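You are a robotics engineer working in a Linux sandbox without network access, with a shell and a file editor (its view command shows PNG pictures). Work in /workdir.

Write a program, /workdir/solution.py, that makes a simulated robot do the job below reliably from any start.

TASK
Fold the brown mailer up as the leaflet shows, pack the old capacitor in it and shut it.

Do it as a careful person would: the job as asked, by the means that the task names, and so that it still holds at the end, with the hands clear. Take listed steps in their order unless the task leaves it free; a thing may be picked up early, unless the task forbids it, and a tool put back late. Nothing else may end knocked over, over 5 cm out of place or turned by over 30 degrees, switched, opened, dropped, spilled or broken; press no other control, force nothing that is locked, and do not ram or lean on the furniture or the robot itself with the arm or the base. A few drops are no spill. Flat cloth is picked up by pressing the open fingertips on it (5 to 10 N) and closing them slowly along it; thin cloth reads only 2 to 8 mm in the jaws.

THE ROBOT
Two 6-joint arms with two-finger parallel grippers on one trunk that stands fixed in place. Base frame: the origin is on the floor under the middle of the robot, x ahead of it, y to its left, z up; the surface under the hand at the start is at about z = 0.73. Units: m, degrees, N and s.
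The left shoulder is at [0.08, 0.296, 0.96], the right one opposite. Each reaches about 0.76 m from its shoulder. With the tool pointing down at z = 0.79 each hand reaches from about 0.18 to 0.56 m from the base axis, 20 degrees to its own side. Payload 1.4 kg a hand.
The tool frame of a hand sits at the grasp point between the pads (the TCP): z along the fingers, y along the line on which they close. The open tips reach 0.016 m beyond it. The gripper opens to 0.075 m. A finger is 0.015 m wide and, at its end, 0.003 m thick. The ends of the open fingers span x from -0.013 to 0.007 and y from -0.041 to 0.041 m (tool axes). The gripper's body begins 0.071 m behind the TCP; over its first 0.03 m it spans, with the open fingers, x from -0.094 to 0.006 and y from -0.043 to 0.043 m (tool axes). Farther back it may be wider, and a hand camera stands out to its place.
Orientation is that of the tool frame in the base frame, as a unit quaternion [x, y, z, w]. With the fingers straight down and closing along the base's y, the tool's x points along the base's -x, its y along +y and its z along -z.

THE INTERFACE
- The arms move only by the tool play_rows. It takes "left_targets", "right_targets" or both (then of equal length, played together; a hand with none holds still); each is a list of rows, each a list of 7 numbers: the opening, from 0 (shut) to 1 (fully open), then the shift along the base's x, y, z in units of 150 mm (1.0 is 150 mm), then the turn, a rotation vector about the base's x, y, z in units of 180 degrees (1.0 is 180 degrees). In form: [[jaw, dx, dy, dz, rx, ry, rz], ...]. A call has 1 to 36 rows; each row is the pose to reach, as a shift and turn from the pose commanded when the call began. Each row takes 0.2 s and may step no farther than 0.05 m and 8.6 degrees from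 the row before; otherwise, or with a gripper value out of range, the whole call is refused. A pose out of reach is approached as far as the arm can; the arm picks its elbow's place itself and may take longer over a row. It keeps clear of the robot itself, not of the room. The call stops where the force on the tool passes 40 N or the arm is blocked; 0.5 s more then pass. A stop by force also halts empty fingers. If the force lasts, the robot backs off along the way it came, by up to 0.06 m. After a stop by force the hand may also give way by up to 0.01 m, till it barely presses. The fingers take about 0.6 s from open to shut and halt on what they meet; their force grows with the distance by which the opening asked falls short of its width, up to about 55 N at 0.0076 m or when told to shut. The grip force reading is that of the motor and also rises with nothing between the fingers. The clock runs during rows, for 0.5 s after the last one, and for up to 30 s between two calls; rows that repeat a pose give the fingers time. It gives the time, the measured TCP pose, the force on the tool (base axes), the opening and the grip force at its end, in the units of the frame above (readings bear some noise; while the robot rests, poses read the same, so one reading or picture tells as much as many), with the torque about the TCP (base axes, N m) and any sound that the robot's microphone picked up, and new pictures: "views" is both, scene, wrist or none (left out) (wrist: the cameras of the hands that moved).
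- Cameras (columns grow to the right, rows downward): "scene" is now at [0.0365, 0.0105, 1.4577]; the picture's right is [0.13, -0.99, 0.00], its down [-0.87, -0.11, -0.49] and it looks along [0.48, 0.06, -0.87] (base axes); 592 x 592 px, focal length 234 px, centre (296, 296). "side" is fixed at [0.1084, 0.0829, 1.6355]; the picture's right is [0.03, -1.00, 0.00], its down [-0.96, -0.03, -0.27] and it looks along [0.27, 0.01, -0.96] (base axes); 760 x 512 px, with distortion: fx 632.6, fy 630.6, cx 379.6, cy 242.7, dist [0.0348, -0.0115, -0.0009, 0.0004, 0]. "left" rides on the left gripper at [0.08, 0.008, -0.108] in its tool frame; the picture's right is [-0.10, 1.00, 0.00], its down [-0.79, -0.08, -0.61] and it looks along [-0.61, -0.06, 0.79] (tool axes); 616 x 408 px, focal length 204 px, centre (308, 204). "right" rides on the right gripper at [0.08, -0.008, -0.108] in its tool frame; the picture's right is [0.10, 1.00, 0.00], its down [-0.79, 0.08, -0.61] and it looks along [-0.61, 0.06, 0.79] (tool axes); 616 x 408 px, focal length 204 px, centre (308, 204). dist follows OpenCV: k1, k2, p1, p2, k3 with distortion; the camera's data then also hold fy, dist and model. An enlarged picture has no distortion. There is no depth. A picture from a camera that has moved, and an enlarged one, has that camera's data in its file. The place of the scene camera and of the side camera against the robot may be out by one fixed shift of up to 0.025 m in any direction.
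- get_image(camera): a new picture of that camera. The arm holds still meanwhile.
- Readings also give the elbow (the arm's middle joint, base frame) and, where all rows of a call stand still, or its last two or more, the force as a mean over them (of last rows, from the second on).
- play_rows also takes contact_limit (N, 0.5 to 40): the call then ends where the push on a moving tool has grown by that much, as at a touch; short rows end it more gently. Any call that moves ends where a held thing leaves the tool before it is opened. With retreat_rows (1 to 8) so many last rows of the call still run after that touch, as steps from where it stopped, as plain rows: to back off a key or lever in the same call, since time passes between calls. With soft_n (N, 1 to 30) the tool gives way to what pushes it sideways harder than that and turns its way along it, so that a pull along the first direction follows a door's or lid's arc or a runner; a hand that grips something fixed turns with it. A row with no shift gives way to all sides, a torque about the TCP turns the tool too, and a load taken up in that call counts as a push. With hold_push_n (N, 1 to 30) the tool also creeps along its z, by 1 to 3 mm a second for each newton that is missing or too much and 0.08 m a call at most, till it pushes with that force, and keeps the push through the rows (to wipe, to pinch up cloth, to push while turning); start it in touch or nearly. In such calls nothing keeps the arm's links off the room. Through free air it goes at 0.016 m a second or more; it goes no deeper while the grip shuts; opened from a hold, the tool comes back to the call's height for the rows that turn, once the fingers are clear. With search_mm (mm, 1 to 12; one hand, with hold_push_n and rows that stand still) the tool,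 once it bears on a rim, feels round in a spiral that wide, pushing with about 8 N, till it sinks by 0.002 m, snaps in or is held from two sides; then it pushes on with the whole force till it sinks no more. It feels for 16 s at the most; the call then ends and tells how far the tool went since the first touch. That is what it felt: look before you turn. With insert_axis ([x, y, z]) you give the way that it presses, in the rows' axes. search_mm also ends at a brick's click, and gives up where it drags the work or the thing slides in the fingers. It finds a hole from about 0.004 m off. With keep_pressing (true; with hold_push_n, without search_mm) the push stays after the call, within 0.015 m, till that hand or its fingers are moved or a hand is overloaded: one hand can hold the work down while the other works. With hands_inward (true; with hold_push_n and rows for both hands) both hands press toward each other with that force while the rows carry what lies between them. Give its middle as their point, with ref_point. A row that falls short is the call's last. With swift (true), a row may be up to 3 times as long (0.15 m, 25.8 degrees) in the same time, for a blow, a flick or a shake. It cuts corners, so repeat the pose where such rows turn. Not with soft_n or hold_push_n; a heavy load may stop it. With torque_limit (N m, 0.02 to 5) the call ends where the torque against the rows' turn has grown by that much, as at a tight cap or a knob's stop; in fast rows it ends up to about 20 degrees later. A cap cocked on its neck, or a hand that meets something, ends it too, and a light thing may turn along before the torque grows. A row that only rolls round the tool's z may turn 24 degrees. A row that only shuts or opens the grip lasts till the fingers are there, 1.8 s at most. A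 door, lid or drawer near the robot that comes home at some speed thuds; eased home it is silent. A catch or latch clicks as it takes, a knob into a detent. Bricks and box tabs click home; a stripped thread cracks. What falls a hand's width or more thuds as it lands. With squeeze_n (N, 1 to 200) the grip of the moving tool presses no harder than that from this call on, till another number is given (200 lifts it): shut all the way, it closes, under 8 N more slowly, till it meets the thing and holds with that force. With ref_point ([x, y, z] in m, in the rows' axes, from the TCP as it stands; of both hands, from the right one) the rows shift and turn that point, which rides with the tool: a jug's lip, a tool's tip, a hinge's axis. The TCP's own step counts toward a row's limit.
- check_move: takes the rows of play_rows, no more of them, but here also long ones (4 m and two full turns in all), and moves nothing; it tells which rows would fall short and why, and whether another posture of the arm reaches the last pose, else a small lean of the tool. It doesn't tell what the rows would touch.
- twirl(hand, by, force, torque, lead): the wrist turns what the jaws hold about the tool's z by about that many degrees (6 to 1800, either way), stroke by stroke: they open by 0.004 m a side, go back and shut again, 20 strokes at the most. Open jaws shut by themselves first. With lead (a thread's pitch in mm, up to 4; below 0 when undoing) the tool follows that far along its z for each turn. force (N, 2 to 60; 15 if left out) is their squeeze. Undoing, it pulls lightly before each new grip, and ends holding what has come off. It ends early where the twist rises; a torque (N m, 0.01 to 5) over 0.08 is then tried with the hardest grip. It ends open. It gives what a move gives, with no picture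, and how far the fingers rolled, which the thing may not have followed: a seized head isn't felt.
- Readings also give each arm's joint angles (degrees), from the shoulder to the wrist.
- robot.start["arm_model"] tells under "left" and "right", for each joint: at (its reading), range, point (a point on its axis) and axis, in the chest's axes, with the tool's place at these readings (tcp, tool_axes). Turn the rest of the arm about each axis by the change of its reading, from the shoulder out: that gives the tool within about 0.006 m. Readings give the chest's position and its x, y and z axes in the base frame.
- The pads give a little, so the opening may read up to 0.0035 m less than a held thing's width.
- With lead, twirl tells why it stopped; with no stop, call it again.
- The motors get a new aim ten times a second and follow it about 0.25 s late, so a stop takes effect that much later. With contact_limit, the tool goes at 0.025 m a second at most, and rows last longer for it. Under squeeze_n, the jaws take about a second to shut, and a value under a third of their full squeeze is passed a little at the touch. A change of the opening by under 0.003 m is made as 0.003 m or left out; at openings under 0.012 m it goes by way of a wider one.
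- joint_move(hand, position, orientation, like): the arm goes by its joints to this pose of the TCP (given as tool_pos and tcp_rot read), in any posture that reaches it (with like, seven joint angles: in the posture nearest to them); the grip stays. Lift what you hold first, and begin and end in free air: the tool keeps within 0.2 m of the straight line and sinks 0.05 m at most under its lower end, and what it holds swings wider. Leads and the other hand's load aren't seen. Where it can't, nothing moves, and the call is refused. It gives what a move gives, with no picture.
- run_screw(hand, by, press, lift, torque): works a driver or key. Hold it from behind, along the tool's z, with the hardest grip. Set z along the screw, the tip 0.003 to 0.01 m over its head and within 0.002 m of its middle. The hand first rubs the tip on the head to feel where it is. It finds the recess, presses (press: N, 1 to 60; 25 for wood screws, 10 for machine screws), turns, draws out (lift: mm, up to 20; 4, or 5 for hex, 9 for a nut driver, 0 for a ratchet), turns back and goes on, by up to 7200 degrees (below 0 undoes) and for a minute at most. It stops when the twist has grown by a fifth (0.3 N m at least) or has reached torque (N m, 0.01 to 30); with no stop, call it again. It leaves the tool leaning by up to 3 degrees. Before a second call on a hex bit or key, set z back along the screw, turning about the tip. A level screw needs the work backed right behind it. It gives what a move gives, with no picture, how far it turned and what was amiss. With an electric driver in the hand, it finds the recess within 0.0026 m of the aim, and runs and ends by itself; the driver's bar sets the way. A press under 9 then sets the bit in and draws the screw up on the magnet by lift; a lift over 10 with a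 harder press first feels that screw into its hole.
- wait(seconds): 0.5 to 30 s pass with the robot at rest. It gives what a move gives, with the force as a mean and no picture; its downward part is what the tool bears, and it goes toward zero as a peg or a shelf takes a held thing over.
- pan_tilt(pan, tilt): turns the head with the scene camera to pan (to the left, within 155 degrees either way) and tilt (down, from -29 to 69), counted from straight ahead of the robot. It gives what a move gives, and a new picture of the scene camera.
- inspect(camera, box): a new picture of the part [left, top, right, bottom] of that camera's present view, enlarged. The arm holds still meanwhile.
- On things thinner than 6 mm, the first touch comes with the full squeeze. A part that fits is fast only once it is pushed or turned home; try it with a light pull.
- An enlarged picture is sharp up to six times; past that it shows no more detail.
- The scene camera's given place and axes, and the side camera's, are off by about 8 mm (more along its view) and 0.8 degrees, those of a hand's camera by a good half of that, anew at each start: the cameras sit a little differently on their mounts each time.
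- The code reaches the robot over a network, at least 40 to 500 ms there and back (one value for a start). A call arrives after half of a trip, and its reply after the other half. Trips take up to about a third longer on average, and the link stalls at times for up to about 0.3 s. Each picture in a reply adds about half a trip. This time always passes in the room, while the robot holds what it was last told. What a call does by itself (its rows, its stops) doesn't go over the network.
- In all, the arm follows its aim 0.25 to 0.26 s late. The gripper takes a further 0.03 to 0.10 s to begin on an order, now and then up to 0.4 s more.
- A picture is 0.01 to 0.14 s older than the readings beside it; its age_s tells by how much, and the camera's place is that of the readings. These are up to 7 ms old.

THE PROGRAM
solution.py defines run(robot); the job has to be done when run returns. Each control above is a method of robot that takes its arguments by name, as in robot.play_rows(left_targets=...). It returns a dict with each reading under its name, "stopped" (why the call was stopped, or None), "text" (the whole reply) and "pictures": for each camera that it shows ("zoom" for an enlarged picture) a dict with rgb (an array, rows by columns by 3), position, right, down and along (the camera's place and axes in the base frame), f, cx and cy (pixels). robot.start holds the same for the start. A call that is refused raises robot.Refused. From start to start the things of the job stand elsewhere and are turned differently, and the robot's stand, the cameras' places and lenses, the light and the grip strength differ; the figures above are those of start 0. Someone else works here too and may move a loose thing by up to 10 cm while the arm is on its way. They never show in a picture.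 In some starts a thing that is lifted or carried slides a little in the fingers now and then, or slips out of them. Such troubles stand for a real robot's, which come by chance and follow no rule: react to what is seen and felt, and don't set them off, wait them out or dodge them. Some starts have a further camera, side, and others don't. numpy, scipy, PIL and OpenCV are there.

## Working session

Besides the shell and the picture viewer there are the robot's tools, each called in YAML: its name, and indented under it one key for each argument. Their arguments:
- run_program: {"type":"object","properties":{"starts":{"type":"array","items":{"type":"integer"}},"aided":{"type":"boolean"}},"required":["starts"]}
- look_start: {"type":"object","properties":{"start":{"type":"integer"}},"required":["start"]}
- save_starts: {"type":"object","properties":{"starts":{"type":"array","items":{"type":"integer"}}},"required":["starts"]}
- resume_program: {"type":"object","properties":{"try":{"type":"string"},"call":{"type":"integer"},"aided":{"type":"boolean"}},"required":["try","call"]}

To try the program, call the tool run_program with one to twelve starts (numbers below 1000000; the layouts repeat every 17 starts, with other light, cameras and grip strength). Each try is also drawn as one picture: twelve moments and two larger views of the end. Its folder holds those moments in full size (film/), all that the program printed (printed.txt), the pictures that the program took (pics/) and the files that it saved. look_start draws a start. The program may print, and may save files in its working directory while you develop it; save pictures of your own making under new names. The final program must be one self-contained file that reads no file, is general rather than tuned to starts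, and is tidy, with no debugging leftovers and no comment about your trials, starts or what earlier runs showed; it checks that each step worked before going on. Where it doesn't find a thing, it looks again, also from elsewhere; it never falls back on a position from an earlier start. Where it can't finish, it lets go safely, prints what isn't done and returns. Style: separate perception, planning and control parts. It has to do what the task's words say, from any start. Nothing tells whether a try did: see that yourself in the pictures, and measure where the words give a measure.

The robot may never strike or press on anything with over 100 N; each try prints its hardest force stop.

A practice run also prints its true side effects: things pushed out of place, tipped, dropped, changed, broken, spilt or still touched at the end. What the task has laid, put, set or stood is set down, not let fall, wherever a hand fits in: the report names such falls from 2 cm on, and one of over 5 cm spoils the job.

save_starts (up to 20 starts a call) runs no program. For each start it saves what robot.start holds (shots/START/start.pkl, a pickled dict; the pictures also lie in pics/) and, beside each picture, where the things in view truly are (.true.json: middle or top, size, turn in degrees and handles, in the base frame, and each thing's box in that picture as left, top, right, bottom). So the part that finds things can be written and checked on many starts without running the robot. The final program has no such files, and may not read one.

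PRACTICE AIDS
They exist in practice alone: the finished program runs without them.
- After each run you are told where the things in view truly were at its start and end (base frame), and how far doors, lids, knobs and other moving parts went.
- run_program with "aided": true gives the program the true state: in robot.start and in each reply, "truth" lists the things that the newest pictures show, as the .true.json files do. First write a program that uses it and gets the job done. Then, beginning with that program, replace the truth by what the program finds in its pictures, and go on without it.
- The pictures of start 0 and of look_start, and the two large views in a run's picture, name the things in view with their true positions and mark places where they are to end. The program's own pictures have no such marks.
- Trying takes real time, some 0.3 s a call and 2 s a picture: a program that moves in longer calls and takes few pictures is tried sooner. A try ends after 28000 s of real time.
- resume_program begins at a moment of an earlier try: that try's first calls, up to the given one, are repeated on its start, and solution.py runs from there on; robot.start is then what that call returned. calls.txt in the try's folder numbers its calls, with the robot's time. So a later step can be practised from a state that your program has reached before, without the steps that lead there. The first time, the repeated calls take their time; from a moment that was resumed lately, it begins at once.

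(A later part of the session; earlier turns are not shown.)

```bash
cd /workdir && cat dev/plan.py dev/crease.py dev/calib.py
```

```text
def loaded(reach, keys, frame):
    """joint margin and arm balls for keys, with the command's lead under the key's force"""
    p, R = poses(keys, frame); q, m, C = reach.solve(p, R)
    F = np.array([ZERO if k.F is None else k.F for k in keys]) @ frame.R.T
    if F.any():
        J = reach.jacobian(q, p, R, frame.out(np.array([k.p for k in keys]))); lead = (J * F[:, None]).sum(2) / 1000 * (1 / Arm.KP + Arm.FLEX)
        qc = q + np.degrees(lead); m = np.minimum(m, np.minimum(qc - reach.lim[:, 0], reach.lim[:, 1] - qc).min(1) + 1)
        camera = C[:, CAMERA_BALL]; camera = camera + (reach.jacobian(q, p, R, camera) * lead[..., None]).sum(1)
        m = np.min([m, (platform_gap(camera) - 28) / 2, (215 - np.linalg.norm((J * lead[..., None]).sum(1), axis=1)) / 4, (25 - np.degrees(abs(lead)).max(1)) * 2,
                    (q[:, 2] - np.degrees(reach.bend) - 25 - np.linalg.norm(F, axis=1)) / 2], 0)
    return q, m, C
CAN = np.array([(x, y, z) for x in np.linspace(-56, 56, 9) for y, z in ((-26, 8), (-24, 28), (0, 32), (24, 28), (26, 8))])
def clutter(B):
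    """points on the capacitor, while it lies about"""
    return B.can.out(CAN) if B.can else np.zeros((0, 3))
def rate(B, h, keys, frame, cloud=None, tip=-100, things=None):
    """least margin along the keys (degrees, or mm scaled alike)"""
    q, m, C = loaded(B.A[h].reach, keys, frame); table, body = room_gap(B.room, C); least = min(m.min(), table.min(), (body.min() - 38) / 2)
    if least < -5: return least
    p, R = poses(keys, frame); w = np.array([k.w for k in keys])[:, None]
    if things is not None and len(things): least = min(least, hand_gap((things - p[:, None]) @ R, w).min() - 6)
    if cloud is None: return least
    cloud = frame.out(cloud); arm = np.linalg.norm(C[:, -6:, None] - cloud[::4], axis=-1).min(2) - RADII[-6:]
    tall = .15 * np.maximum(0, cloud[:, 2] - TABLE - 58)
    return min(least, (hand_gap((cloud - p[:, None]) @ R, w, tip) - tall).min() * 1.5, (arm.min() - 12) / 2)
def free_key(p, R, w): return Key(p, R, w, ZERO, (0, 0, 0), ZERO)
SIDES = {'left': 1, 'right': -1}
ASIDE = {'left': free_key(vec(260, 470, 1000), Ry(-10) @ Rx(8) @ DOWN, 14.), 'right': free_key(vec(275, -330, 1020), Ry(-14) @ DOWN @ Rz(15), 14.)}
def joint_line(K, way, step):
    """joint positions along a list of corners, at most about `step` degrees apart"""
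    Q = [way[0]]
    for a, b in zip(way, way[1:]):
        (p0, R0), (p1, R1) = K.fk(a), K.fk(b)
        n = int(max(np.degrees(abs(b - a)).max(), norm(p1 - p0) / 6, np.degrees(norm(logm(R1 @ R0.T)))) / step) + 1
        Q += [a + (b - a) * t for t in np.arange(1, n + 1) / n]
    return np.array(Q)
def arm_balls(a):
    p, R = a.K.fk(a.goal); return a.reach.solve(p[None], R[None])[2]
def clearances(B, h, Q, w, cloud):
    p, R = B.A[h].K.fk_many(Q); _, m, C = B.A[h].reach.solve(p, R); table, body = room_gap(B.room, C)
    if B.held is not None and h == 'right':
        load = p[:, None] + B.held @ R.transpose(0, 2, 1); table = np.min([table, load[..., 2].min(1) - TABLE + 8, cKDTree(cloud).query(load)[0].min(1) - 4, B.room.gap(load).min(1) + 10], 0)
    return np.min([table, body - 26, 2 * m + 20, p[:, 2] - 16 - w / 2 * abs(R[:, 2, 1]) - TABLE, arms_gap(C, arm_balls(B.A[HANDS[h == 'left']])) - 12,
            hand_gap((cloud - p[:, None]) @ R, w).min(1), (np.linalg.norm(C[:, -6:, None] - cloud[::5], axis=-1).min(2) - RADII[-6:]).min(1)], 0)
def route(B, h, key):
    """rows that take a hand through free air to a key given in the base frame"""
    a = B.A[h]; cloud = np.vstack([B.f.out(box_cloud(B.angles))[::2], clutter(B)]); w = max(a.opening, key.w)
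    def joints(p, R, least=3):
        q, m, _ = a.reach.solve(p[None], R[None]); return [np.radians(q[0])] if m[0] > least else None
    def detours(p, R): return [[]] + [q for d in (60, 130) for v in (UP, -R[:, 2], a.inward(p), .7 * (UP - X)) if (q := joints(p + d * v, R))]
    end = joints(key.tcp(), key.R, -6); need(end, f'the {h} hand cannot reach {key.p.round()}'); end = [a.K.ik(key.tcp(), key.R, end[0], clip=False)[0]]
    ways = [[a.goal] + u + m + v + end for u in detours(*a.K.fk(a.goal)) for v in detours(key.tcp(), key.R) for m in ([], joints(vec(330, 260 * SIDES[h], 970), Ry(-10) @ DOWN) or [])]
    ways.sort(key=lambda way: abs(np.diff(way, axis=0)).max(1).sum() + .05 * len(way)); best = None
    for way in ways:
        Q = joint_line(a.K, way, 4); g = clearances(B, h, Q, w, cloud); n = np.arange(len(Q))
        lack = (np.minimum(25, np.minimum(g[0] + 3 * n, g[-1] + 3 * n[::-1])) - g).max()
        if best is None or lack < best[0] - 1: best = lack, way
        if lack < 2: break
    if best[0] > 10: debug('  tight route', h, round(best[0]))
    p, R = a.K.fk_many(joint_line(a.K, best[1], 7 if best[0] < 6 and B.held is None else 4)[1:])
    return [Key(free_key(u, V, key.w).point(key.at), V, key.w, key.F, key.at, ZERO) for u, V in zip(p, R)]
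def move(B, h, key):
    """take a hand through free air to a key given in the base frame"""
    a = B.A[h]
    if a.adrift: B.jm(h, a.key.tcp(), a.key.R)
    if norm(a.key.tcp() - key.tcp()) + 100 * norm(a.key.R - key.R) + abs(a.key.w - key.w) > 1: B.send({h: a.commands(route(B, h, key))})
def travel(B, h, key): move(B, h, B.f.key(key))
def behind_hand(eye, P, w):
    """whether the hand hides points (tool frame) from its camera at eye"""
    d = P - eye; t = (6 - eye[0]) / np.minimum(d[..., 0], -1e-6); y, z = abs(eye[1] + t * d[..., 1]), eye[2] + t * d[..., 2]
    return (z < 21) & (y < w / 2 + 6 + .5 * (21 - z)) & (t < 1)
def vantages(B, h, low, high, sights):
    """hand poses between two corners (y counted to the hand's own side), with the share of the sights that its camera sees"""
    a = B.A[h]; rng = np.random.default_rng(0); n = 8000; p = rng.uniform(low, high, (n, 3)) * (1, SIDES[h], 1)
    R = (Rotation.from_rotvec(rng.uniform(-.9, .9, (n, 3)) * (1, 1, 0)) * Rotation.from_rotvec(rng.uniform(0, 2 * np.pi, (n, 1)) * UP)).as_matrix() @ DOWN
    q, m, C = a.reach.solve(p, R); table, body = room_gap(B.room, C); eyes = p + R @ a.eye - sights.mean(0)
    ok = (m > 10) & (table > 70) & (body > 45) & (eyes[:, 2] > .42 * np.linalg.norm(eyes, axis=1)); p, R, q, C = p[ok], R[ok], q[ok], C[ok]
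    P = (sights - p[:, None]) @ R; d = (P - a.eye) @ a.eye_axes
    return p, R, q, C, ((abs(d[..., 0]) < 1.3 * d[..., 2]) & (abs(d[..., 1]) < .88 * d[..., 2]) & ~behind_hand(a.eye, P, 14)).mean(1)
def calibration_poses(B, h, count):
    """poses round the work area, as unlike as can be, from which the hand's camera sees the blank"""
    p, R, q, C, seen = vantages(B, h, (260, -60, 860), (500, 300, 1000), B.f.out(box_cloud({})[::12]))
    seen[arms_gap(C, arm_balls(B.A[HANDS[h == 'left']])) < 60] = 0; good = np.flatnonzero(seen >= min(.85, np.sort(seen)[-80])); chosen = [good[np.argmax(seen[good])]]
    def apart(i, j): return np.linalg.norm((q[i][:, None] - q[j]) * (1, 1.5, 1, .7, .7, .4), axis=-1)
    while len(chosen) < count: chosen.append(good[apart(good, chosen).min(1).argmax()])
    def length(order): return abs(np.diff(q[list(order)], axis=0)).max(1).sum()
    return [free_key(p[i], R[i], 14.) for i in min(permutations(chosen), key=length)]
def lookout(B, h):
    """where a hand waits: beside the mailer, with its camera on it"""
    walls = B.angles['back'] > 45; made = B.lookouts.get(h)
    if made is None or norm(made[0] - B.f.t) > 50 or made[1] != walls:
        y = max(230, B.f.t[1] * SIDES[h] + 230); ring = np.array([(cosd(t), sind(t), 0) for t in range(0, 360, 15)])
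        sights = B.f.t + np.vstack([ring * 60, ring * 170, ring * 120 + (50, 0, 190)] if walls else [ring * 120, ring * 190 + 50 * UP, ring * 250])
        p, R, q, C, seen = vantages(B, h, (260, y, 960), (400, y + 70, 1030), sights)
        i = np.argmax(seen - abs(q[:, 5]) / 3000 - abs((p + R @ B.A[h].eye)[:, 0] - 320) / 2000); B.lookouts[h] = B.f.t, walls, free_key(p[i], R[i], 14.)
    return B.lookouts[h][2]
def home(B, *hands):
    for h in hands or HANDS: move(B, h, lookout(B, h))
def make_way(B, h, keys):
    """get the other hand out of the way of keys given in the base frame"""
    o = HANDS[h == 'left']; mine = B.A[h].reach.solve(*poses(keys, Frame()))[2]; waiting = B.A[o].reach.solve(*poses([lookout(B, o)], Frame()))[2]
    move(B, o, lookout(B, o) if arms_gap(mine, waiting).min() > 45 else ASIDE[o])
def jaw_for(theta, lean, d, L):
    """opening at which the outer finger holds the flap at theta"""
    a = theta - lean
    if a <= 90: return L * cosd(a) + 1.5 * sind(a) + d * cosd(lean) - 3 * sind(lean)
    return (d * sind(theta) - 1) / sind(a)
def sprung(theta): return max(0., .6 * (theta - 11))
class Flap:
    def __init__(s, creases, spots, head, L, press, squeeze): s.creases = creases; s.spots = [vec(*p, 0) for p in spots]; s.head = head; s.n = Rz(head) @ X; s.L = L; s.P = press; s.C = squeeze
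    def angle(s, angles): return sum(angles[c] for c in s.creases)
FRONT = Flap(['front'], [(-45, -54), (45, -54)], 90, 51.2, 26, 22)
TUCK = Flap(['tuck'], [(-25, 209.8), (25, 209.8)], -90, 45.2, 25, 22)
INNER = {s: Flap([('top', s), ('inner', s)], [(s * 148, 0)], 90 + 90 * s, 53, 23, 15) for s in (1, -1)}
FLAT = 15
STEEP = 37
class Straddle:
    """the open jaws over a flap: the inner finger pins the blank, the outer one stands beyond the flap's edge"""
    TOP = 40; askew = 0.
    def __init__(s, flap, h, e, beta, flip, th0, most=54):
        s.flap = flap; s.h = h; s.e = e; s.beta = beta; s.flip = flip; s.th0 = th0
        R = s.R(0); s.at = (0 if beta == 0 else 6 if R[2, 0] < 0 else -7, np.sign(R[:, 1] @ flap.n), 16)
        s.d = min(OPEN - flap.L * cosd(th0) - 4.5, most); s.p = e + s.d * flap.n + 3 * UP
        s.P = flap.P if th0 < STEEP else min(flap.P, 22); s.side = .4 if th0 < STEEP else .2
    def R(s, lean): return grip(s.flap.head, lean + s.askew, s.beta, s.flip)
    def carried(s, lean): return lean + np.degrees(np.arcsin(min(1, sind(s.th0) + s.d * sind(lean) / s.flap.L)))
    def key(s, lean, theta=None, bite=0, w=None, up=0, F=1):
        return Key(s.p + up * UP, s.R(lean), w or min(OPEN, jaw_for(theta, lean, s.d, s.flap.L)), F * s.P * (s.flap.n * s.side * (F >= 1) - UP), s.at, bite=bite)
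    def pinch(s, w=0., up=0., F=4): return Key(s.e + (3 + up) * UP, s.R(0), w, -F * UP, (s.at[0], 0, 16), ZERO)
    def outline(s, hard=False): return [s.key(0, w=OPEN, up=80, F=0), s.key(-3, w=OPEN), s.key(s.TOP / 2, s.carried(s.TOP / 2)), s.key(s.TOP, s.carried(s.TOP), F=1.35 if hard else 1)]
    def landing(s): return [s.key(0, w=OPEN, up=80, F=0), s.key(0, w=OPEN, F=.5)]
    def held(s, lean):
        key = s.key(lean, s.carried(max(lean, 0)), 14)
        if s.th0 < FLAT: key.bite = key.w - s.flap.L + 3
        return key
    def feet(s): return np.array([s.p, s.p - (OPEN + 3) * s.flap.n])
def straddles(flap, th0, most=54):
    return [Straddle(flap, h, e, beta, flip, th0, most) for h in HANDS for e in flap.spots for beta in range(-40, 41, 10) for flip in (1, -1)]
def standing(angles, flap):
    """points of the raised panels other than the flap"""
    up = [n for n, (R, t) in placements(angles).items() if R[2, 2] < .99 and n not in flap.creases and PANELS[n][0] not in flap.creases]
    return box_cloud(angles, up) if up else None
def footing(B, k, frame):
    """margin of the fingertips from the table's edges; low for a hand pose like one that has failed there"""
    alike = [abs(k.beta - other.beta) for other, where in B.mishaps if (other.flap, other.h, other.flip) == (k.flap, k.h, k.flip) and other.e is k.e and is_near(frame, where, 30, 12)]
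    blame = sum(max(0, 2 - d / 15) for d in alike); return min(B.room.on_table(frame.out(k.feet())).min() - 5, 2 - 2 * blame if blame else 99)
def is_near(a, b, mm, degrees): return norm(a.t - b.t) < mm and abs(wrap(a.yaw - b.yaw)) < degrees
def best_stroke(B, flap, frame, hard=False, things=None):
    cloud = standing(B.angles, flap)
    return max(((min(rate(B, k.h, k.outline(hard), frame, cloud, things=things), footing(B, k, frame), 12) - abs(k.beta) / 15, k) for k in straddles(flap, flap.angle(B.angles))), key=lambda o: o[0])
def measured_lean(B, k): return -np.degrees(np.arcsin(B.axes(k.h)[2, 1] * k.at[1]))
def land(B, k, lean, F):
    travel(B, k.h, k.key(lean, w=OPEN, up=80, F=0)); confirm(B); heights = k.flap.L * sind(k.th0) + 20, 6, 2, -2
    B.go(k.h, *[k.key(lean, w=OPEN, up=up, F=0) for up in heights], k.key(lean, w=OPEN, F=.1), k.key(lean, w=OPEN, F=F), step=10)
def unrock(B, k, keys):
    B.go(k.h, *keys, k.key(k.TOP * .3, w=OPEN), k.key(0, w=OPEN, F=0), step=3, turn=4); B.go(k.h, k.key(0, w=OPEN, up=80, F=0))
def rock_up(B, k):
    first = k.th0 < FLAT; flap = k.flap; h = k.h; land(B, k, -4 if first else 0, .99)
    if first: say(k, B, 'land'); k.askew = np.clip(measured_lean(B, k) + 2.3, -2.5, 3)
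    squeeze = flap.C * (min(1.36, 1 + .12 * B.slips[flap]) if first else .65); start = -3 if first else 0
    B.go(h, *[k.held(start)] * 4, squeeze_n=squeeze); say(k, B, 'shut')
    B.go(h, *map(k.held, (start / 3, 2, 6, 10))); say(k, B, 10)
    B.go(h, *map(k.held, (14, 18, 22, 26)), squeeze_n=squeeze * .65 if first else flap.C * .56); say(k, B, 26)
    slipped = first and B.A[h].opening < flap.L - 1 and B.last[h + '_grasp_force'] < 3
    B.go(h, *map(k.held, np.linspace(30, k.TOP, 4)), squeeze_n=max(6, flap.C * .32)); say(k, B, 'top')
    unrock(B, k, map(k.held, np.linspace(k.TOP, k.TOP * .45, 6))); B.slips[flap] += slipped; need(not slipped, 'the finger slipped off the flap')
    return k.carried(k.TOP)
def fold_over(B, k, goal):
    h = k.h; land(B, k, 0, .99)
    B.go(h, *[k.key(lean, k.th0 + 50 * lean / k.TOP) for lean in np.linspace(0, k.TOP, 10)], squeeze_n=35); say(k, B, 'top')
    angle = max(k.th0 + 50, min(goal, 145)); B.go(h, *[k.key(k.TOP, angle)] * 2, step=2); say(k, B, f'to {angle}')
    if goal > 150:
        for beyond in (155, 165, 172): B.go(h, *[k.key(k.TOP, beyond, F=1.35)] * 2, step=2); say(k, B, f'to {beyond}')
        angle = 161
    unrock(B, k, [k.key(k.TOP, 135)] * int(angle > 140) + [k.key(k.TOP * .6, w=OPEN)]); return angle
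def grab(B, k):
    land(B, k, 0, .5); B.go(k.h, k.pinch(F=10), k.pinch(), step=3, squeeze_n=25); shut_jaws(B, k.h); say(k, B, 'grab')
def curl(B, flap, goal=0):
    score, k = best_stroke(B, flap, B.f, goal > 150, clutter(B)); debug('stroke', flap.creases[0], f'{k.th0:.0f}->{goal}', k.h, k.e[:2], k.beta, k.flip, f'score {score:.0f}')
    need(score > -4, 'no hand reaches a flap'); make_way(B, k.h, [B.f.key(key) for key in k.outline()]); B.loose = set(flap.creases); B.busy = k.h
    B.mishaps.append((k, B.f)); rest = sprung(rock_up(B, k) if k.th0 < STEEP else fold_over(B, k, goal)); B.mishaps.pop()
    B.angles[flap.creases[-1]] = rest - sum(B.angles[c] for c in flap.creases[:-1])
def look(B, camera, P, margin=25):
    """an enlarged picture of the points P"""
    arm = B.A.get(camera); lens = B.pics[camera]; pos, axes = arm.camera(arm.q) if arm else B.head; size = lens['rgb'].shape[1::-1]
    d = (P - pos) @ axes; uv = d[:, :2] / np.maximum(d[:, 2:], 20) * lens['f'] + (lens['cx'], lens['cy'])
    low = np.clip(uv.min(0) - margin, 0, np.subtract(size, 60)); box = np.r_[low, np.clip(uv.max(0) + margin, low + 60, size)]
    pic = B.call('inspect', camera=camera, box=box.astype(int).tolist())['pictures']['zoom']; q = arm and arm.joints_of(pic)
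    view = Sight(pic, *(arm.camera(q) if arm else B.head)); view.joints = q; debug_keep(view, camera, pic); return view
def look_at_table(B): return look(B, 'scene', np.array([(x, y, TABLE) for x in (150, 850) for y in (-520, 650)]), 0)
ERRORS = vec(.5, .4, .4, 2.5, 2, 2.5, 12, 6, 6, .5, .7, 4, 4, 4, .4, .4, .4)
def fit_arms(B, blank, views):
    """correct both arms so that their cameras are where the views, placed against the blank, were taken; gives the blank's true place"""
    upright = {h: B.A[h].drawn.ik(vec(400, 150 * SIDES[h], 800), DOWN, B.A[h].q)[0] for h in HANDS}
    def place(x): return Frame(blank.t + (*x[:2], 0), blank.yaw + x[2])
    def misfit(x):
        out = [x[:3] / BLANK_SPREAD]
        for (h, a), errors in zip(B.A.items(), x[3:].reshape(2, -1)):
            a.correct(errors); tip = (TIP - a.mount[0]) @ a.mount[1]; out += [errors / ERRORS, (a.K.fk(upright[h] + a.off)[0] - a.drawn.fk(upright[h])[0]) / 5]
            for view in views[h]:
                pos, axes = a.camera(view.joints)
                out += [(pos + axes @ tip - place(x).out(blank.into(view.pos + view.axes @ tip))) / .6, np.degrees(logm(axes @ (Rz(x[2]) @ view.axes).T)) / .2]
        return np.concatenate(out)
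    x = least_squares(misfit, np.zeros(37), loss='soft_l1', f_scale=2.5, x_scale=np.r_[BLANK_SPREAD, ERRORS, ERRORS], diff_step=None, max_nfev=25).x; left = misfit(x)
    debug('arms', f'rms {left.std():.2f} max {abs(left).max():.1f}', x[:3].round(1), x[3:].reshape(2, -1)[:, :9].round(1).tolist())
    for a in B.A.values(): a.reach = Reach(a); a.resync(); a.adrift = True
    need(left.std() < 2, 'the hand cameras do not agree on the mailer'); return place(x)
BLANK_SPREAD = vec(25, 25, 2)
def spot_things(B):
    """find the flat blank, the capacitor and the free part of the table with the head's camera"""
    for pan, tilt in ((5, 60), (15, 54), (-8, 56)):
        B.head = camera_of(B.call('pan_tilt', pan=pan, tilt=tilt)['pictures']['scene']); table = look_at_table(B); B.f, match = find_blank(table)
        if match < .5: continue
        view = look(B, 'scene', B.f.out(RIM[0]), 15)
        if place_camera(view, B.f) < .5: continue
        table.pos, table.axes = B.head = view.pos, view.axes; B.can = seek_can(B); B.room = survey_room(table, B.f, B.can); return table
    raise Failed('the flat mailer is not to be seen')
def calibrate(B):
    """learn where the hands truly are, from their cameras' pictures of the flat blank"""
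    for h, a in B.A.items(): a.correct(np.zeros(17)); a.reach = Reach(a); a.resync(); B.jm(h, ASIDE[h].p, ASIDE[h].R)
    table = spot_things(B); views = {h: [] for h in HANDS}
    for h in HANDS:
        for key in calibration_poses(B, h, 7):
            move(B, h, key); B.call('wait', seconds=.5); view = look(B, h, B.f.out(RIM[0]), 30)
            if place_camera(view, B.f) > .5: views[h].append(view)
        move(B, h, ASIDE[h]); debug(h, len(views[h]), 'views'); need(len(views[h]) >= 4, f'the {h} camera does not see the mailer')
    again = look(B, 'scene', B.f.out(RIM[0]), 15); need(place_camera(again, B.f) > .5 and norm((B.f.t - again.pos) @ again.axes - (B.f.t - table.pos) @ table.axes) < 4, 'the mailer was moved')
    blank = fit_arms(B, B.f, views); table.pos, table.axes = B.head = blank.out(B.f.into(table.pos)), Rz(blank.yaw - B.f.yaw) @ table.axes
    B.can = Frame(blank.out(B.f.into(B.can.t)), B.can.yaw + blank.yaw - B.f.yaw); B.lay = B.can.t; B.f = blank; B.room = survey_room(table, B.f, B.can); B.stations = Stations(B)
    debug_map(B); debug('room', B.room.near, B.room.right, [(f.t[:2].round().tolist(), f.yaw) for f in (*B.stations.curling.values(), B.stations.walls)])
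```

```bash
cd /workdir && cat dev/slide.py; cut -c1-260 runs/081_start102/log.txt | grep -v '^    ' | tail -32 | head -24; echo ------; cut -c1-260 runs/081_start103/log.txt | head -12;  echo ------; cut -c1-330 runs/081_start106/log.txt | grep -v '^    '| head -28
```

```text
HANDLES = (FRONT, INNER[1], INNER[-1])
def ways_between(a, b):
    """(cost, frames) for some ways to slide the mailer from frame a to b"""
    short = wrap(b.yaw - a.yaw); out = []
    for turn, back, aside, early in product((short, short - np.copysign(360, short)), (0, 45, 90, 135), (0, -70, 70), (0, 1, -1)):
        if abs(turn) > 240: continue
        u = np.linspace(0, 1, 4 * int(max(abs(turn) / 28, norm(b.t - a.t) / 90) + 1) + 1); bulge = np.sin(np.pi * u)
        frames = [Frame(a.t + (b.t - a.t) * v + vec(-back, aside, 0) * w, a.yaw + turn * (v + early * w / np.pi)) for v, w in zip(u, bulge)]
        out.append((abs(turn) / 60 + back / 60 + abs(aside) / 60 + abs(early) / 2, frames))
    return sorted(out, key=lambda o: o[0])
def outline(angles):
    P = box_cloud(angles); return P[np.unique((P[:, :2] // 14).astype(int), axis=0, return_index=True)[1]]
def leeway(B, frames, P, things):
    """least gap between the mailer's points P and all that stands about, along frames that may begin in a tight place"""
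    Q = np.array([f.out(P) for f in frames]); gap = np.minimum(B.room.gap(Q), Q[..., 0] - 60).min(1)
    if len(things): gap = np.minimum(gap, np.linalg.norm(Q[:, ::2, None, :2] - things[::2, :2], axis=-1).min((1, 2)))
    gap = np.minimum(gap, B.room.on_table(np.array([f.t for f in frames])) - 20)
    return (gap + np.maximum(0, 22 - gap[0]) * .7 ** np.arange(len(gap))).min()
def grips(B, flap): return straddles(flap, max(STEEP, flap.angle(B.angles)), 37)
def grip_margins(B, K, frames):
    """margin of each grip in each frame"""
    out = np.zeros((len(K), len(frames)))
    for h in HANDS:
        mine = [i for i, k in enumerate(K) if k.h == h]; keys = [K[i].pinch() for i in mine]; p, R = [np.concatenate(v) for v in zip(*[poses(keys, f) for f in frames])]
        _, m, C = B.A[h].reach.solve(p, R); table, body = room_gap(B.room, C)
        out[mine] = np.min([m - 4, table, (body - 36) / 2, B.room.on_table(p) + 25], 0).reshape(len(frames), -1).T
    return out
def plan_slide(B, start, goal, things):
    """(score, handle, frames of the first leg, all frames) of the best way to bring the mailer to the goal in one or two legs"""
    P = outline(B.angles); ways = [(cost + 2 * max(0, 22 - leeway(B, frames, P, things)), frames) for cost, frames in ways_between(start, goal)]; best = (-99, None, None, None)
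    K = {flap: grips(B, flap) for flap in HANDLES}; clouds = {flap: standing(B.angles, flap) for flap in HANDLES}; known = {}
    def taking(flap, frame):
        """what each grip on the flap is worth where it is taken, the flap being curled first if need be"""
        tag = flap, tuple(frame.t.round()), round(frame.yaw)
        if tag not in known:
            worth = np.array([min(rate(B, k.h, k.landing(), frame, clouds[flap], things=things), footing(B, k, frame)) for k in K[flap]]); cost = 0
            if flap.angle(B.angles) < STEEP: worth = np.minimum(worth, best_stroke(B, flap, frame, things=things)[0]); cost = 1 if flap is FRONT or flap.angle(B.angles) > 28 else 3
            known[tag] = worth, cost
        return known[tag]
    def leg(M, frames, i, j):
        out = []
        for flap in HANDLES:
            held = M[flap][:, i:j + 1].min(1)
            if held.max() > -3: worth, cost = taking(flap, frames[i]); out.append((min(np.minimum(held, worth).max(), 8) - cost, flap))
        return max(out, key=lambda o: o[0], default=(-50, None))
    for cost, frames in sorted(ways, key=lambda o: o[0])[:8]:
        M = {flap: grip_margins(B, K[flap], frames) for flap in HANDLES}; n = len(frames) - 1
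        for split in [n, *sorted(range(2, n - 1, 1 + n // 16), key=lambda i: abs(i - n / 2))]:
            if 8 - cost - 4 * (split < n) <= best[0]: continue
            score, flap = leg(M, frames, 0, split)
            if split < n and score - 4 - cost > best[0]: score = min(score, leg(M, frames, split, n)[0]) - 4
            elif split < n: continue
            if score - cost > best[0]: best = score - cost, flap, frames[:split + 1], frames
    return best
def slide(B, flap, frames):
    """take the mailer by a curled flap and slide it along the frames"""
    K = grips(B, flap); cloud = standing(B.angles, flap); held = grip_margins(B, K, frames).min(1)
    def worth(i):
        k = K[i]; leaving = [k.pinch(55, up, 0) for up in (0, 40, 80)]
        return min(held[i], rate(B, k.h, k.landing(), B.f, cloud, things=clutter(B)), footing(B, k, B.f), rate(B, k.h, leaving, frames[-1], cloud) + 3, 10) - abs(k.beta) / 15
    i = max(np.flatnonzero(held >= min(held.max(), -3)), key=worth); k = K[i]; h = k.h; debug('slide', flap.creases[0], h, k.e[:2], k.beta, k.flip, f'score {worth(i):.0f} to', frames[-1].t[:2].round(), round(frames[-1].yaw))
    keys = [f.key(k.pinch()) for f in frames]; make_way(B, h, keys); B.loose = set(flap.creases); B.busy = h; B.mishaps.append((k, B.f)); grab(B, k)
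    if 1 < B.A[h].opening < 9: B.send({h: B.A[h].commands(fill(B.A[h].key, keys, 20, 5))}); B.f = frames[-1]; B.mishaps.pop()
    B.go(h, k.pinch(0, 1, 0), k.pinch(0, 5, 0), k.pinch(14, 6, 0), k.pinch(30, 7, 0), k.pinch(55, 12, 0), step=5); B.go(h, k.pinch(55, 80, 0))
class Stations:
    """where each side flap is curled, where the front and back walls are raised, and where all the rest is done"""
    def __init__(s, B):
        s.room = room = B.room; s.y = max(0, room.right + 340); s.blank = outline({}); s.rest = Frame(vec(420, 0, TABLE), -90)
        s.walls = max(s.around(max(room.near + 132, 388), s.y / 3 + 40, max(370, room.near + 115), -151, (0, 25, -25, 50)), key=lambda f: min(28, s.gap(f)))
        score, place = s.curling_place(B, INNER.values()); s.curling = {flap: place if score > 5 else s.curling_place(B, [flap])[1] for flap in INNER.values()}
    def gap(s, f): return s.room.gap(f.out(s.blank)).min()
    def around(s, x, y, low, yaw, aside):
        return [Frame(vec(x + dx, y + dy, TABLE), yaw) for dx, dy in sorted(product(range(0, int(low - x) - 1, -15), aside), key=norm)]
    def curling_place(s, B, flaps):
        frames = [f for yaw in range(-75, -136, -15) for f in s.around(415, s.y, max(340, s.room.near + 50), yaw, (0, 25, -25, 50, 75))]; best = -99, None
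        def worth(f): spare = s.gap(f) - 12; return min(spare, spare / 2, 4) - norm(f.t[:2] - (400, s.y)) / 100 - abs(f.yaw + 105) / 30
        for f in sorted(frames, key=worth, reverse=True):
            if worth(f) + 7 <= best[0]: break
            best = max(best, (worth(f) + min(7, *(best_stroke(B, flap, f)[0] for flap in flaps)), f), key=lambda o: o[0])
        return best
## raising the front wall call 171 @294
stroke front 1->140 left [-45. -54.] 30 1 score -4
FAILED Trouble in raising the front wall: no hand reaches a flap.
   = 357,88 yaw -153.5 can 276,-300 60 riw=29 liw=56 call 176 #9 ag 0.82
## raising the front wall call 176 @297
stroke front 1->140 left [-45. -54.] 30 1 score -4
FAILED Trouble in raising the front wall: no hand reaches a flap.
   = 357,88 yaw -153.5 can 276,-300 60 riw=29 liw=56 call 181 #10 ag 0.83
## raising the front wall call 181 @300
stroke front 1->140 left [-45. -54.] 30 1 score -4
FAILED Trouble in raising the front wall: no hand reaches a flap.
   = 357,88 yaw -153.5 can 276,-300 60 riw=30 lwt=-3 liw=57 call 186 #11 ag 0.83
## raising the front wall call 186 @302
stroke front 1->140 left [-45. -54.] 30 1 score -4
FAILED Trouble in raising the front wall: no hand reaches a flap.
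   = 357,88 yaw -153.5 can 276,-300 60 riw=30 lwt=-4 liw=57 call 191 #12 ag 0.83
## raising the front wall call 191 @305
stroke front 1->140 left [-45. -54.] 30 1 score -4
FAILED Trouble in raising the front wall: no hand reaches a flap.
   = 357,88 yaw -153.5 can 276,-300 60 riw=30 lwt=-4 liw=57 call 196 #13 ag 0.83
## raising the front wall call 196 @308
stroke front 1->140 left [-45. -54.] 30 1 score -4
FAILED Trouble in raising the front wall: no hand reaches a flap.
   = 357,88 yaw -153.5 can 276,-300 60 rwt=-3 riw=30 lwt=-5 liw=58 call 201 #14 ag 0.83
------
left 7 views
right 2 views
FAILED Looking again: the right camera does not see the mailer.
left 7 views
right 2 views
FAILED Looking again: the right camera does not see the mailer.
left 7 views
right 2 views
Traceback (most recent call last):
  File "solution.py", line 1374, in insist
    try: return act(B)
                ~~~^^^
------
left 7 views
right 7 views
arms rms 0.62 max 2.2 [  7.2 -30.8   0.7] [[-0.1, 0.4, 0.1, 1.4, -0.5, -3.0, 6.1, -1.1, -1.4], [-0.1, -0.0, -0.0, 0.1, -0.4, -1.1, -1.1, -0.6, -1.0]]
gauge -0.4,0.2,0.0 0.1
room 252 -294 [([400.0, 21.0], -90), ([400.0, 21.0], -90), ([388.0, 55.0], -151)]
   = 404,348 yaw -131.3 can 526,35 113  call 63 #0 ag 0.90
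parking -8
## moving the capacitor aside call 63 @93
park (17, -10, -1) [ 316. -230.] 150
   label 0.91 ('-1.0,0.0,0.0', 0)
   (left the tool)
FAILED Trouble in moving the capacitor aside: the capacitor slipped out of the jaws.
   = 404,348 yaw -131.3 can 535,38 113  call 85 #1 ag 0.86
parking -11
bring [400.  21.] -90 -47
## curling a flap call 85 @123
stroke front -1->0 left [-45. -54.] 20 -1 score 2
   confirm 0.83 0.83 0 0
FAILED Trouble in curling a flap: the finger slipped off the flap.
   = 404,348 yaw -131.3 can 535,38 113  call 102 #2 ag 0.87
bring [400.  21.] -90 -49
## curling a flap call 102 @156
stroke ('top', 1) 2->0 left [148.   0.] -10 1 score -1
   confirm 0.65 0.65 0 0
FAILED Trouble in curling a flap: left hand out of reach, approached as far as the arm can: row 17 (row 17: the arm would meet the robot's body; short by 0.007 m and 2.0 degrees).
   = 404,348 yaw -131.4 can 535,38 113  call 118 #3 ag 0.89
bring [400.  21.] -90 -50
## curling a flap call 118 @191
```

```bash
cd /workdir && cut -c1-220 runs/081_start102/log.txt | grep -v '^    ' | head -36; echo -----; cut -c1-220 runs/081_start106/log.txt | grep -v '^    '| sed -n 29,44p; echo ----; grep -h -B7 -A3 FAILED runs/081_start104/log.txt runs/081_start117/log.txt | cut -c1-420; grep -h -B8 FAILED runs/081_start108/log.txt runs/081_start111/log.txt | grep -v '^    ' | grep -E 'stroke|FAILED|= ' | cut -c1-250
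```

```text
left 7 views
right 7 views
arms rms 0.70 max 2.2 [-23.6  13.4   1.6] [[0.1, 0.4, 0.2, -0.2, 0.2, 1.5, -0.1, 1.4, -0.6], [0.1, 0.2, 0.1, 2.0, 0.6, -1.0, 7.8, 2.2, -2.5]]
gauge -1.6,0.6,0.0 0.1
room 188 -394 [([400.0, 0.0], -90), ([340.0, 25.0], -135), ([373.0, 90.0], -151)]
   = 349,159 yaw -133.3 can 322,-65 50  call 63 #0 ag 0.63
parking 12
## moving the capacitor aside call 63 @96
park (0, 0, 1) [ 275. -300.] 60
   label 0.91 ('1.0,1.0,0.0', 0)
   = 349,159 yaw -133.3 can 276,-300 60 riw=3 call 82 #1 ag 0.69
## curling a flap call 82 @119
stroke ('top', -1) 1->0 left [-148.    0.] 10 -1 score 9
   confirm 0.90 0.90 0 0
   = 344,150 yaw -132.2 can 276,-300 60 riw=4 liw=25 call 97 #2 ag 0.75
bring [400.   0.] -90 -39
## curling a flap call 97 @151
stroke ('top', -1) 25->0 left [-148.    0.] 20 -1 score 8
   confirm 0.86 0.86 0 0
   = 343,150 yaw -132.2 can 276,-300 60 riw=5 liw=51 call 112 #3 ag 0.72
bring [400.   0.] -90 -35
## sliding the mailer call 112 @182
slide ('top', -1) left [-148.    0.] 0 -1 score 10 to [400.   0.] -90
   confirm 0.88 0.88 0 0
   = 387,-8 yaw -91.8 can 276,-300 60 riw=6 liw=54 call 126 #4 ag 0.93
## curling a flap call 126 @214
stroke ('top', 1) 5->0 right [148.   0.] -20 1 score 10
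   confirm 1.00 1.00 0 0
   = 387,-8 yaw -91.8 can 276,-300 60 riw=29 liw=54 call 141 #5 ag 0.89
bring [373.  90.] -151 -10
## sliding the mailer call 141 @242
slide ('top', -1) left [-148.    0.] 10 -1 score 7 to [373.  90.] -151
   confirm 0.91 0.91 0 0
   = 357,88 yaw -153.5 can 276,-300 60 riw=29 liw=54 call 155 #6 ag 0.80
## raising the front wall call 155 @272
stroke front 0->140 left [-45. -54.] 30 1 score -3
-----
stroke ('top', 1) 3->0 left [148.   0.] -10 1 score -3
   confirm 0.65 0.65 0 0
FAILED Trouble in curling a flap: left hand out of reach, approached as far as the arm can: row 17 (row 17: the arm would meet the robot's body; short by 0.008 m and 2.0 degrees).
   = 404,348 yaw -131.3 can 535,38 113  call 134 #4 ag 0.89
bring [400.  21.] -90 -52
## curling a flap call 134 @226
stroke front -1->0 left [-45. -54.] 30 -1 score -3
   confirm 0.80 0.80 0 0
   = 404,347 yaw -131.3 can 535,38 113 fw=25 call 149 #5 ag 0.93
bring [400.  21.] -90 -51
## curling a flap call 149 @256
stroke ('top', 1) 2->0 left [148.   0.] 0 1 score -5
FAILED Trouble in curling a flap: no hand reaches a flap.
   = 404,347 yaw -131.3 can 535,38 113 fw=25 call 154 #6 ag 0.91
bring [400.  21.] -90 -51
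## curling a flap call 154 @260
----
   = 426,-2 yaw -85.6 can 433,-1 96 fw=88 bw=89 l=-8 tf=57 rfe=90 rbe=90 row=90 rwt=90 riw=90 rlw=87 lfe=90 lbe=90 low=90 lwt=90 liw=90 llw=90 call 605 #28 ag 0.97
## shutting the lid call 605 @1166
   confirm 0.98 0.98 0 0
   in p 0,53,180 e 0,1,4 F -1,1,-1 w 64 |  @1172
   push p 0,-46,96 e 0,4,-5 F 1,2,0 w 64 | bw=92 l=51 tf=95 @1177
   bend p -1,-40,84 e -1,-3,-4 F 0,2,-8 w 48 | l=58 tf=118 @1181
   enter p -1,-44,57 e -1,-1,-5 F 1,3,-5 w 48 | l=74 rlw=88 @1182
FAILED Trouble in shutting the lid: stopped in row 5 (right hand): the force on the tool passed its limit at 40 N (the readings are from after the stop); the commanded pose is now the measured one.
   = 406,-15 yaw -85.6 can 414,-14 -86 fw=88 bw=92 l=91 tf=100 rfe=90 rbe=90 row=90 rwt=90 riw=90 rlw=87 lfe=90 lbe=90 low=90 lwt=90 liw=90 llw=90 call 626 #29 ag 0.99
 The mailer is folded, packed and shut.
end
--
park (0, 0, 1) [ 388. -341.] 0
   label 0.91 ('0.0,1.0,0.0', 0)
   = 376,98 yaw -66.5 can 389,-344 0 liw=6 call 83 #1 ag 0.80
bring [385.   0.] -90 3
## curling a flap call 83 @119
stroke front -0->0 left [-45. -54.] -30 1 score 4
   confirm 1.00 1.00 0 0
FAILED Trouble in curling a flap: left hand out of reach, approached as far as the arm can: row 16 (row 16: the arm would meet the robot's body; short by 0.012 m and 2.0 degrees).
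   = 376,98 yaw -66.5 can 389,-344 0 liw=6 call 97 #2 ag 0.88
bring [385.   0.] -90 3
## curling a flap call 97 @138
--
## raising the front wall call 198 @327
stroke front 71->155 right [ 45. -54.] 20 -1 score 4
   confirm 0.78 0.78 0 0
    top: w 47.4 gf 0.1 lean 40.8 d 51.1/54 z 6.5 fw=123 rfe=0 lfe=0
    to 145: w 30.3 gf 0.4 lean 42.4 d 46.1/54 z 8.5 fw=141 rfe=-14 lfe=-14
   (left the tool)
    to 155: w 23.3 gf 0.0 lean 43.6 d 44.0/54 z 8.3 fw=148 rfe=-32 lfe=-32
FAILED Trouble in raising the front wall: stopped in row 3 (right hand): the force on the tool passed its limit at 40 N (the readings are from after the stop); the commanded pose is now the measured one.
   = 405,6 yaw -150.1 can 389,-344 0 fw=84 rfe=-28 riw=28 lfe=-28 lwt=-4 liw=27 call 218 #10 ag 0.98
bring [388.  40.] -151 8
## sliding the mailer call 218 @357
   = 433,170 yaw -61.6 can 421,-337 0 liw=3 call 80 #1 ag 0.87
stroke ('top', -1) 3->0 left [-148.    0.] 20 -1 score 5
FAILED Trouble in curling a flap: left hand out of reach, approached as far as the arm can: row 17 (row 17: the arm would meet the robot's body; short by 0.003 m and 1.0 degrees).
   = 391,21 yaw -152.7 can 298,-301 90 fw=70 riw=25 liw=22 call 185 #8 ag 0.91
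stroke front 70->155 right [ 45. -54.] 20 -1 score 3
FAILED Trouble in raising the front wall: right hand out of reach, approached as far as the arm can: row 17 (row 17: the arm would meet the robot's body; short by 0.006 m and 1.0 degrees).
```

```bash
cd /workdir && sed -n '/^class Reach/,/^def hand_gap/p' dev/box.py; cat dev/can.py
```

```text
class Reach:
    """closed-form kinematics for many poses at once"""
    def __init__(s, arm):
        K = arm.drawn; P, q = K.pt, K.at; s.base = vec(*P[0][:2], P[1][2]) + arm.K.pt[0] - P[0]; s.lim = np.degrees(K.lim + arm.off[:, None])
        s.r0 = np.hypot(*(P[1] - P[0])[:2]); s.l1 = norm(P[2] - P[1]); s.l2 = norm(P[3] - P[2])
        W = P[4] + K.ax[4] * ((P[5] - P[4]) @ K.ax[4]); s.l3 = norm(W - P[3]); s.wrist = (W - K.tcp) @ K.R
        d = P[3] - P[2]; s.bend = q[1] + q[2] - np.arctan2(np.hypot(d[0], d[1]), d[2]); s.side = np.sign(K.ax[0][2])
    def solve(s, p, R):
        W = p + R @ s.wrist; d = W - s.base; q1 = np.arctan2(d[:, 1], d[:, 0]); o = 0 * q1
        r = np.stack([np.cos(q1), np.sin(q1), o], 1); t = np.stack([-np.sin(q1), np.cos(q1), o], 1); z = R[:, :, 2]
        phi = np.arctan2((z * r).sum(1), z[:, 2]) % (2 * np.pi); q5 = np.arccos(np.clip((z * t).sum(1), -1, 1))
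        e = r * np.sin(phi)[:, None] + UP * np.cos(phi)[:, None]; x0 = r * np.cos(phi)[:, None] - UP * np.sin(phi)[:, None]
        q6 = np.arctan2((R[:, :, 0] * cross(z, x0)).sum(1), (R[:, :, 0] * x0).sum(1))
        J4 = W - s.l3 * e; a = ((J4 - s.base) * r).sum(1) - s.r0; b = J4[:, 2] - s.base[2]; D = np.hypot(a, b)
        g = np.arccos(np.clip((D ** 2 - s.l1 ** 2 - s.l2 ** 2) / (2 * s.l1 * s.l2), -1, 1))
        q2 = np.arctan2(a, b) - np.arctan2(s.l2 * np.sin(g), s.l1 + s.l2 * np.cos(g)); q3 = g + s.bend
        q = np.degrees(np.stack([s.side * q1, q2, q3, phi - q2 - q3, np.pi / 2 + s.side * (q5 - np.pi / 2), s.side * q6], 1))
        margin = np.minimum(np.minimum(q - s.lim[:, 0], s.lim[:, 1] - q).min(1), (s.l1 + s.l2 - 12 - D) / 3)
        margin = np.minimum(margin, 68 - abs(q[:, 4] - 90))
        E = s.base + r * (s.r0 + s.l1 * np.sin(q2))[:, None] + UP * (s.l1 * np.cos(q2))[:, None]
        n = r * -np.cos(phi)[:, None] + UP * np.sin(phi)[:, None]
        arm = np.stack([E + (J4 - E) * k for k in (0, .25, .5, .75, 1)] + [W + 45 * n], 1)
        hand = p[:, None] + BALLS[:, :3] @ R.transpose(0, 2, 1)
        upper = np.stack([s.base + (E - s.base) * k for k in (0, .25, .5)], 1)
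        margin = np.minimum(margin, ((np.linalg.norm(hand[:, :, None] - upper[:, None], axis=-1).min(2) - BALLS[:, 3]).min(1) - 88) / 2)
        return q, margin, np.concatenate([hand, arm], 1)
    def jacobian(s, q, p, R, tip):
        """the tip's speed for each joint"""
        a = np.radians(q[:, 0]) * s.side; q2 = np.radians(q[:, 1:2]); phi = np.radians(q[:, 1:4].sum(1))[:, None]
        r = np.stack([np.cos(a), np.sin(a), 0 * a], 1); t = cross(UP, r); W = p + R @ s.wrist; S = s.base + s.r0 * r
        e = r * np.sin(phi) + UP * np.cos(phi); n = r * np.cos(phi) - UP * np.sin(phi)
        joints = [(s.base, s.side * UP), (S, t), (S + s.l1 * (r * np.sin(q2) + UP * np.cos(q2)), t), (W - s.l3 * e, t), (W, s.side * n), (W, s.side * R[:, :, 2])]
        return np.stack([cross(axis, tip - point) for point, axis in joints], 1)
RADII = np.r_[BALLS[:, 3], 50, 45, 45, 42, 42, 38]
def poses(keys, frame):
    return frame.out(np.array([k.tcp() for k in keys])), frame.R @ np.array([k.R for k in keys])
def platform_gap(P): return np.linalg.norm(np.maximum(P[..., ::2] - (150, 895), 0), axis=-1)
def room_gap(room, C):
    """clearance of the arm's balls from the table, and from the robot's own platform and what stands about"""
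    n = len(BALLS) - 3; table = (C[:, :n, 2] - RADII[:n]).min(1) - TABLE
    return table, (np.minimum(platform_gap(C), room.gap(C) + 15 + np.where(C[..., 1] > room.right, .3 * (C[..., 2] - TABLE), 0)) - RADII).min(1)
def arms_gap(A, B):
    return (np.linalg.norm(A[:, :, None] - B[:, None], axis=-1) - RADII[:, None] - RADII).min((1, 2))
def can_key(can, tilt, w, up=0., force=0.):
    """the jaws across the capacitor; tilt is (lean, beta, flip)"""
    R = grip(90, *tilt); low = (finger_ends(w or 52) @ R.T)[:, 2].min()
    return can.key(Key(vec(0, 0, max(20, 4 - low) + up), R, w, force * UP, (0, 0, 0), ZERO))
def finger_ends(w): return np.array([(x, side * w / 2, 16) for x in (6, -7) for side in (1, -1)])
def can_tilts(leans=(0,)): return list(product(leans, range(-40, 41, 10), (1, -1)))
def awkwardness(tilt): return abs(tilt[0]) / 3 + abs(tilt[1]) / 15
def picking(B, tilt):
    raised = box_cloud(B.angles); raised = B.f.out(raised[raised[:, 2] > 6]); keys = [can_key(B.can, tilt, 70, up, force) for up, force in ((0, 0), (60, 3))]
    return min(rate(B, 'right', keys, Frame(), raised if len(raised) else None), 10) - awkwardness(tilt)
def pick_up(B, tilt):
    """grip the capacitor, having looked at it again from just above"""
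    h = B.busy = 'right'; a = B.A[h]; make_way(B, h, [can_key(B.can, tilt, OPEN, 60)]); move(B, h, can_key(B.can, tilt, OPEN, 60))
    can = can_from_hand(B); B.can = None; need(can, 'the capacitor is not where it was'); w = OPEN if tilt[0] == 0 else 68
    reach(B, h, can_key(can, tilt, w, 25)); B.settle(h); reach(B, h, can_key(can, tilt, w), step=10); reach(B, h, can_key(can, tilt, 0), squeeze_n=30); shut_jaws(B, h, 58)
    need(44 < a.opening < 58, 'the jaws missed the capacitor'); key = can_key(can, tilt, 0)
    B.held = (can.out(CAN[::2]) - key.p) @ key.R; B.picked = can, tilt; return can
def reach(B, h, *keys, step=25, **kw): return B.send({h: B.A[h].commands(fill(B.A[h].key, keys, step))}, **kw)
def still_held(B):
    if B.A['right'].opening < 44: B.held = None; raise Failed('the capacitor slipped out of the jaws')
def parking(B, swept, hands):
    """(score, tilt, place) for moving the capacitor clear of the points swept by the mailer and of the right hand's keys; no tilt if it may stay"""
    tree = cKDTree(swept[:, :2]); p, R = poses(hands, Frame()); w = np.array([k.w for k in hands])[:, None]
    def room(can):
        P = can.out(CAN); gap = min(tree.query(P[:, :2])[0].min() - 18, B.room.gap(P).min() - 15, B.room.on_table(P).min() - 4, B.room.on_table(can.t) - 32)
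        return gap if gap < -10 else min(gap, hand_gap((P - p[:, None]) @ R, w).min() - 12)
    def handy(can, tilts): return max((min(rate(B, 'right', [can_key(can, t, 70, up, 3) for up in (0, 60)], Frame()), 10) - awkwardness(t), t) for t in tilts)
    if room(B.can) > 0 and handy(B.can, can_tilts())[0] > 4: return 10, None, B.can
    places = [Frame(vec(x, y, TABLE), yaw) for x in np.arange(max(230, B.room.near + 34), 620, 15) for y in np.arange(B.room.right + 34, -120, 15) for yaw in range(0, 180, 30)]
    places = sorted(((min(room(f), 20) / 2 - norm(f.t - B.can.t) / 60 - max(0, np.hypot(f.t[0] - 60, f.t[1] + 300) - 450) / 20, f) for f in places), key=lambda o: -o[0])[:25]
    picks = sorted(((picking(B, t), t) for t in can_tilts((0, -9, 9, -17, 17))), reverse=True)[:8]; best = (-99, None, None)
    for (worth, f), (pick, tilt), half in product(places, picks, (0, 180)):
        if worth + min(pick, 6) <= best[0]: continue
        place = Frame(f.t, f.yaw + half); score = worth + min(pick, handy(place, [(0,) + tilt[1:]])[0], 6) - abs(wrap(place.yaw - B.can.yaw)) / 100
        if score > best[0]: best = score, tilt, place
    return best
def carry(B, key): move(B, 'right', key); still_held(B); B.settle('right')
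def set_down(B, can, tilt):
    """lower the held capacitor onto the table, from just above its place"""
    reach(B, 'right', can_key(can, tilt, 0, 6, 3), *[can_key(can, tilt, 0, -2, -1)] * 2, step=10); B.held = None; B.can = can; B.lay = can.t
    reach(B, 'right', *[can_key(can, tilt, OPEN)] * 3, can_key(can, tilt, OPEN, 60))
def park(B, tilt, place):
    debug('park', tilt, place.t[:2], place.yaw); can = pick_up(B, tilt); level = (0,) + tilt[1:]
    reach(B, 'right', can_key(can, tilt, 0, 22, 3)); carry(B, can_key(place, level, 0, 22, 3)); set_down(B, place, level)
def pack(B):
    h = 'right'; cloud = B.f.out(box_cloud(B.angles)); lean = Rx(11)
    def inside(turn, tilt, w, up, force=0):
        return B.f.key(Key(vec(0, 1, 28) + up * (lean @ UP), lean @ grip(turn + 90, 0, *tilt[1:]), w, force * UP, (0, 0, 0), ZERO))
    def worth(o):
        turn, tilt = o; keys = [inside(turn, tilt, 59, up) for up in (0, 70)]; placing = min(rate(B, h, keys, Frame()), rate(B, h, keys, Frame(), cloud) + 38)
        return min(picking(B, tilt), placing - awkwardness(tilt)) - abs(wrap(B.f.yaw + turn - B.can.yaw)) / 100
    turn, tilt = max(product((0, 180), can_tilts((0, -9, 9))), key=worth); debug('pack', turn, tilt, round(worth((turn, tilt)))); need(worth((turn, tilt)) > -6, 'the capacitor is out of reach')
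    can = pick_up(B, tilt); reach(B, h, can_key(can, tilt, 0, 40, 3)); near = inside(turn, tilt, 0, 72, 3); near.p = near.p + B.f.R @ vec(70, -45, 0)
    carry(B, near); confirm(B); reach(B, h, inside(turn, tilt, 0, 66, 3), step=15); B.settle(h); still_held(B); show(B, 'over', h)
    reach(B, h, *[inside(turn, tilt, 0, up, force) for up, force in ((12, 3), (2, 2), (-1, -1))], step=10); show(B, 'down', h)
    need(B.tip(h, (0, 0, 0))[2] < 40, 'the capacitor does not go into the mailer'); B.held = None
    reach(B, h, *[inside(turn, tilt, 59, 0)] * 3, inside(turn, tilt, 59, 75), step=15); B.lay = B.f.t
def put_back(B):
    """return a capacitor that is still held to where it was picked up"""
    can, tilt = B.picked; key = B.A['right'].now()
    reach(B, 'right', Key(vec(*key.p[:2], max(key.p[2], TABLE + 95)), key.R, 0., 3 * UP, (0, 0, 0), ZERO), step=12); carry(B, can_key(can, tilt, 0, 22, 3)); set_down(B, can, tilt)
```

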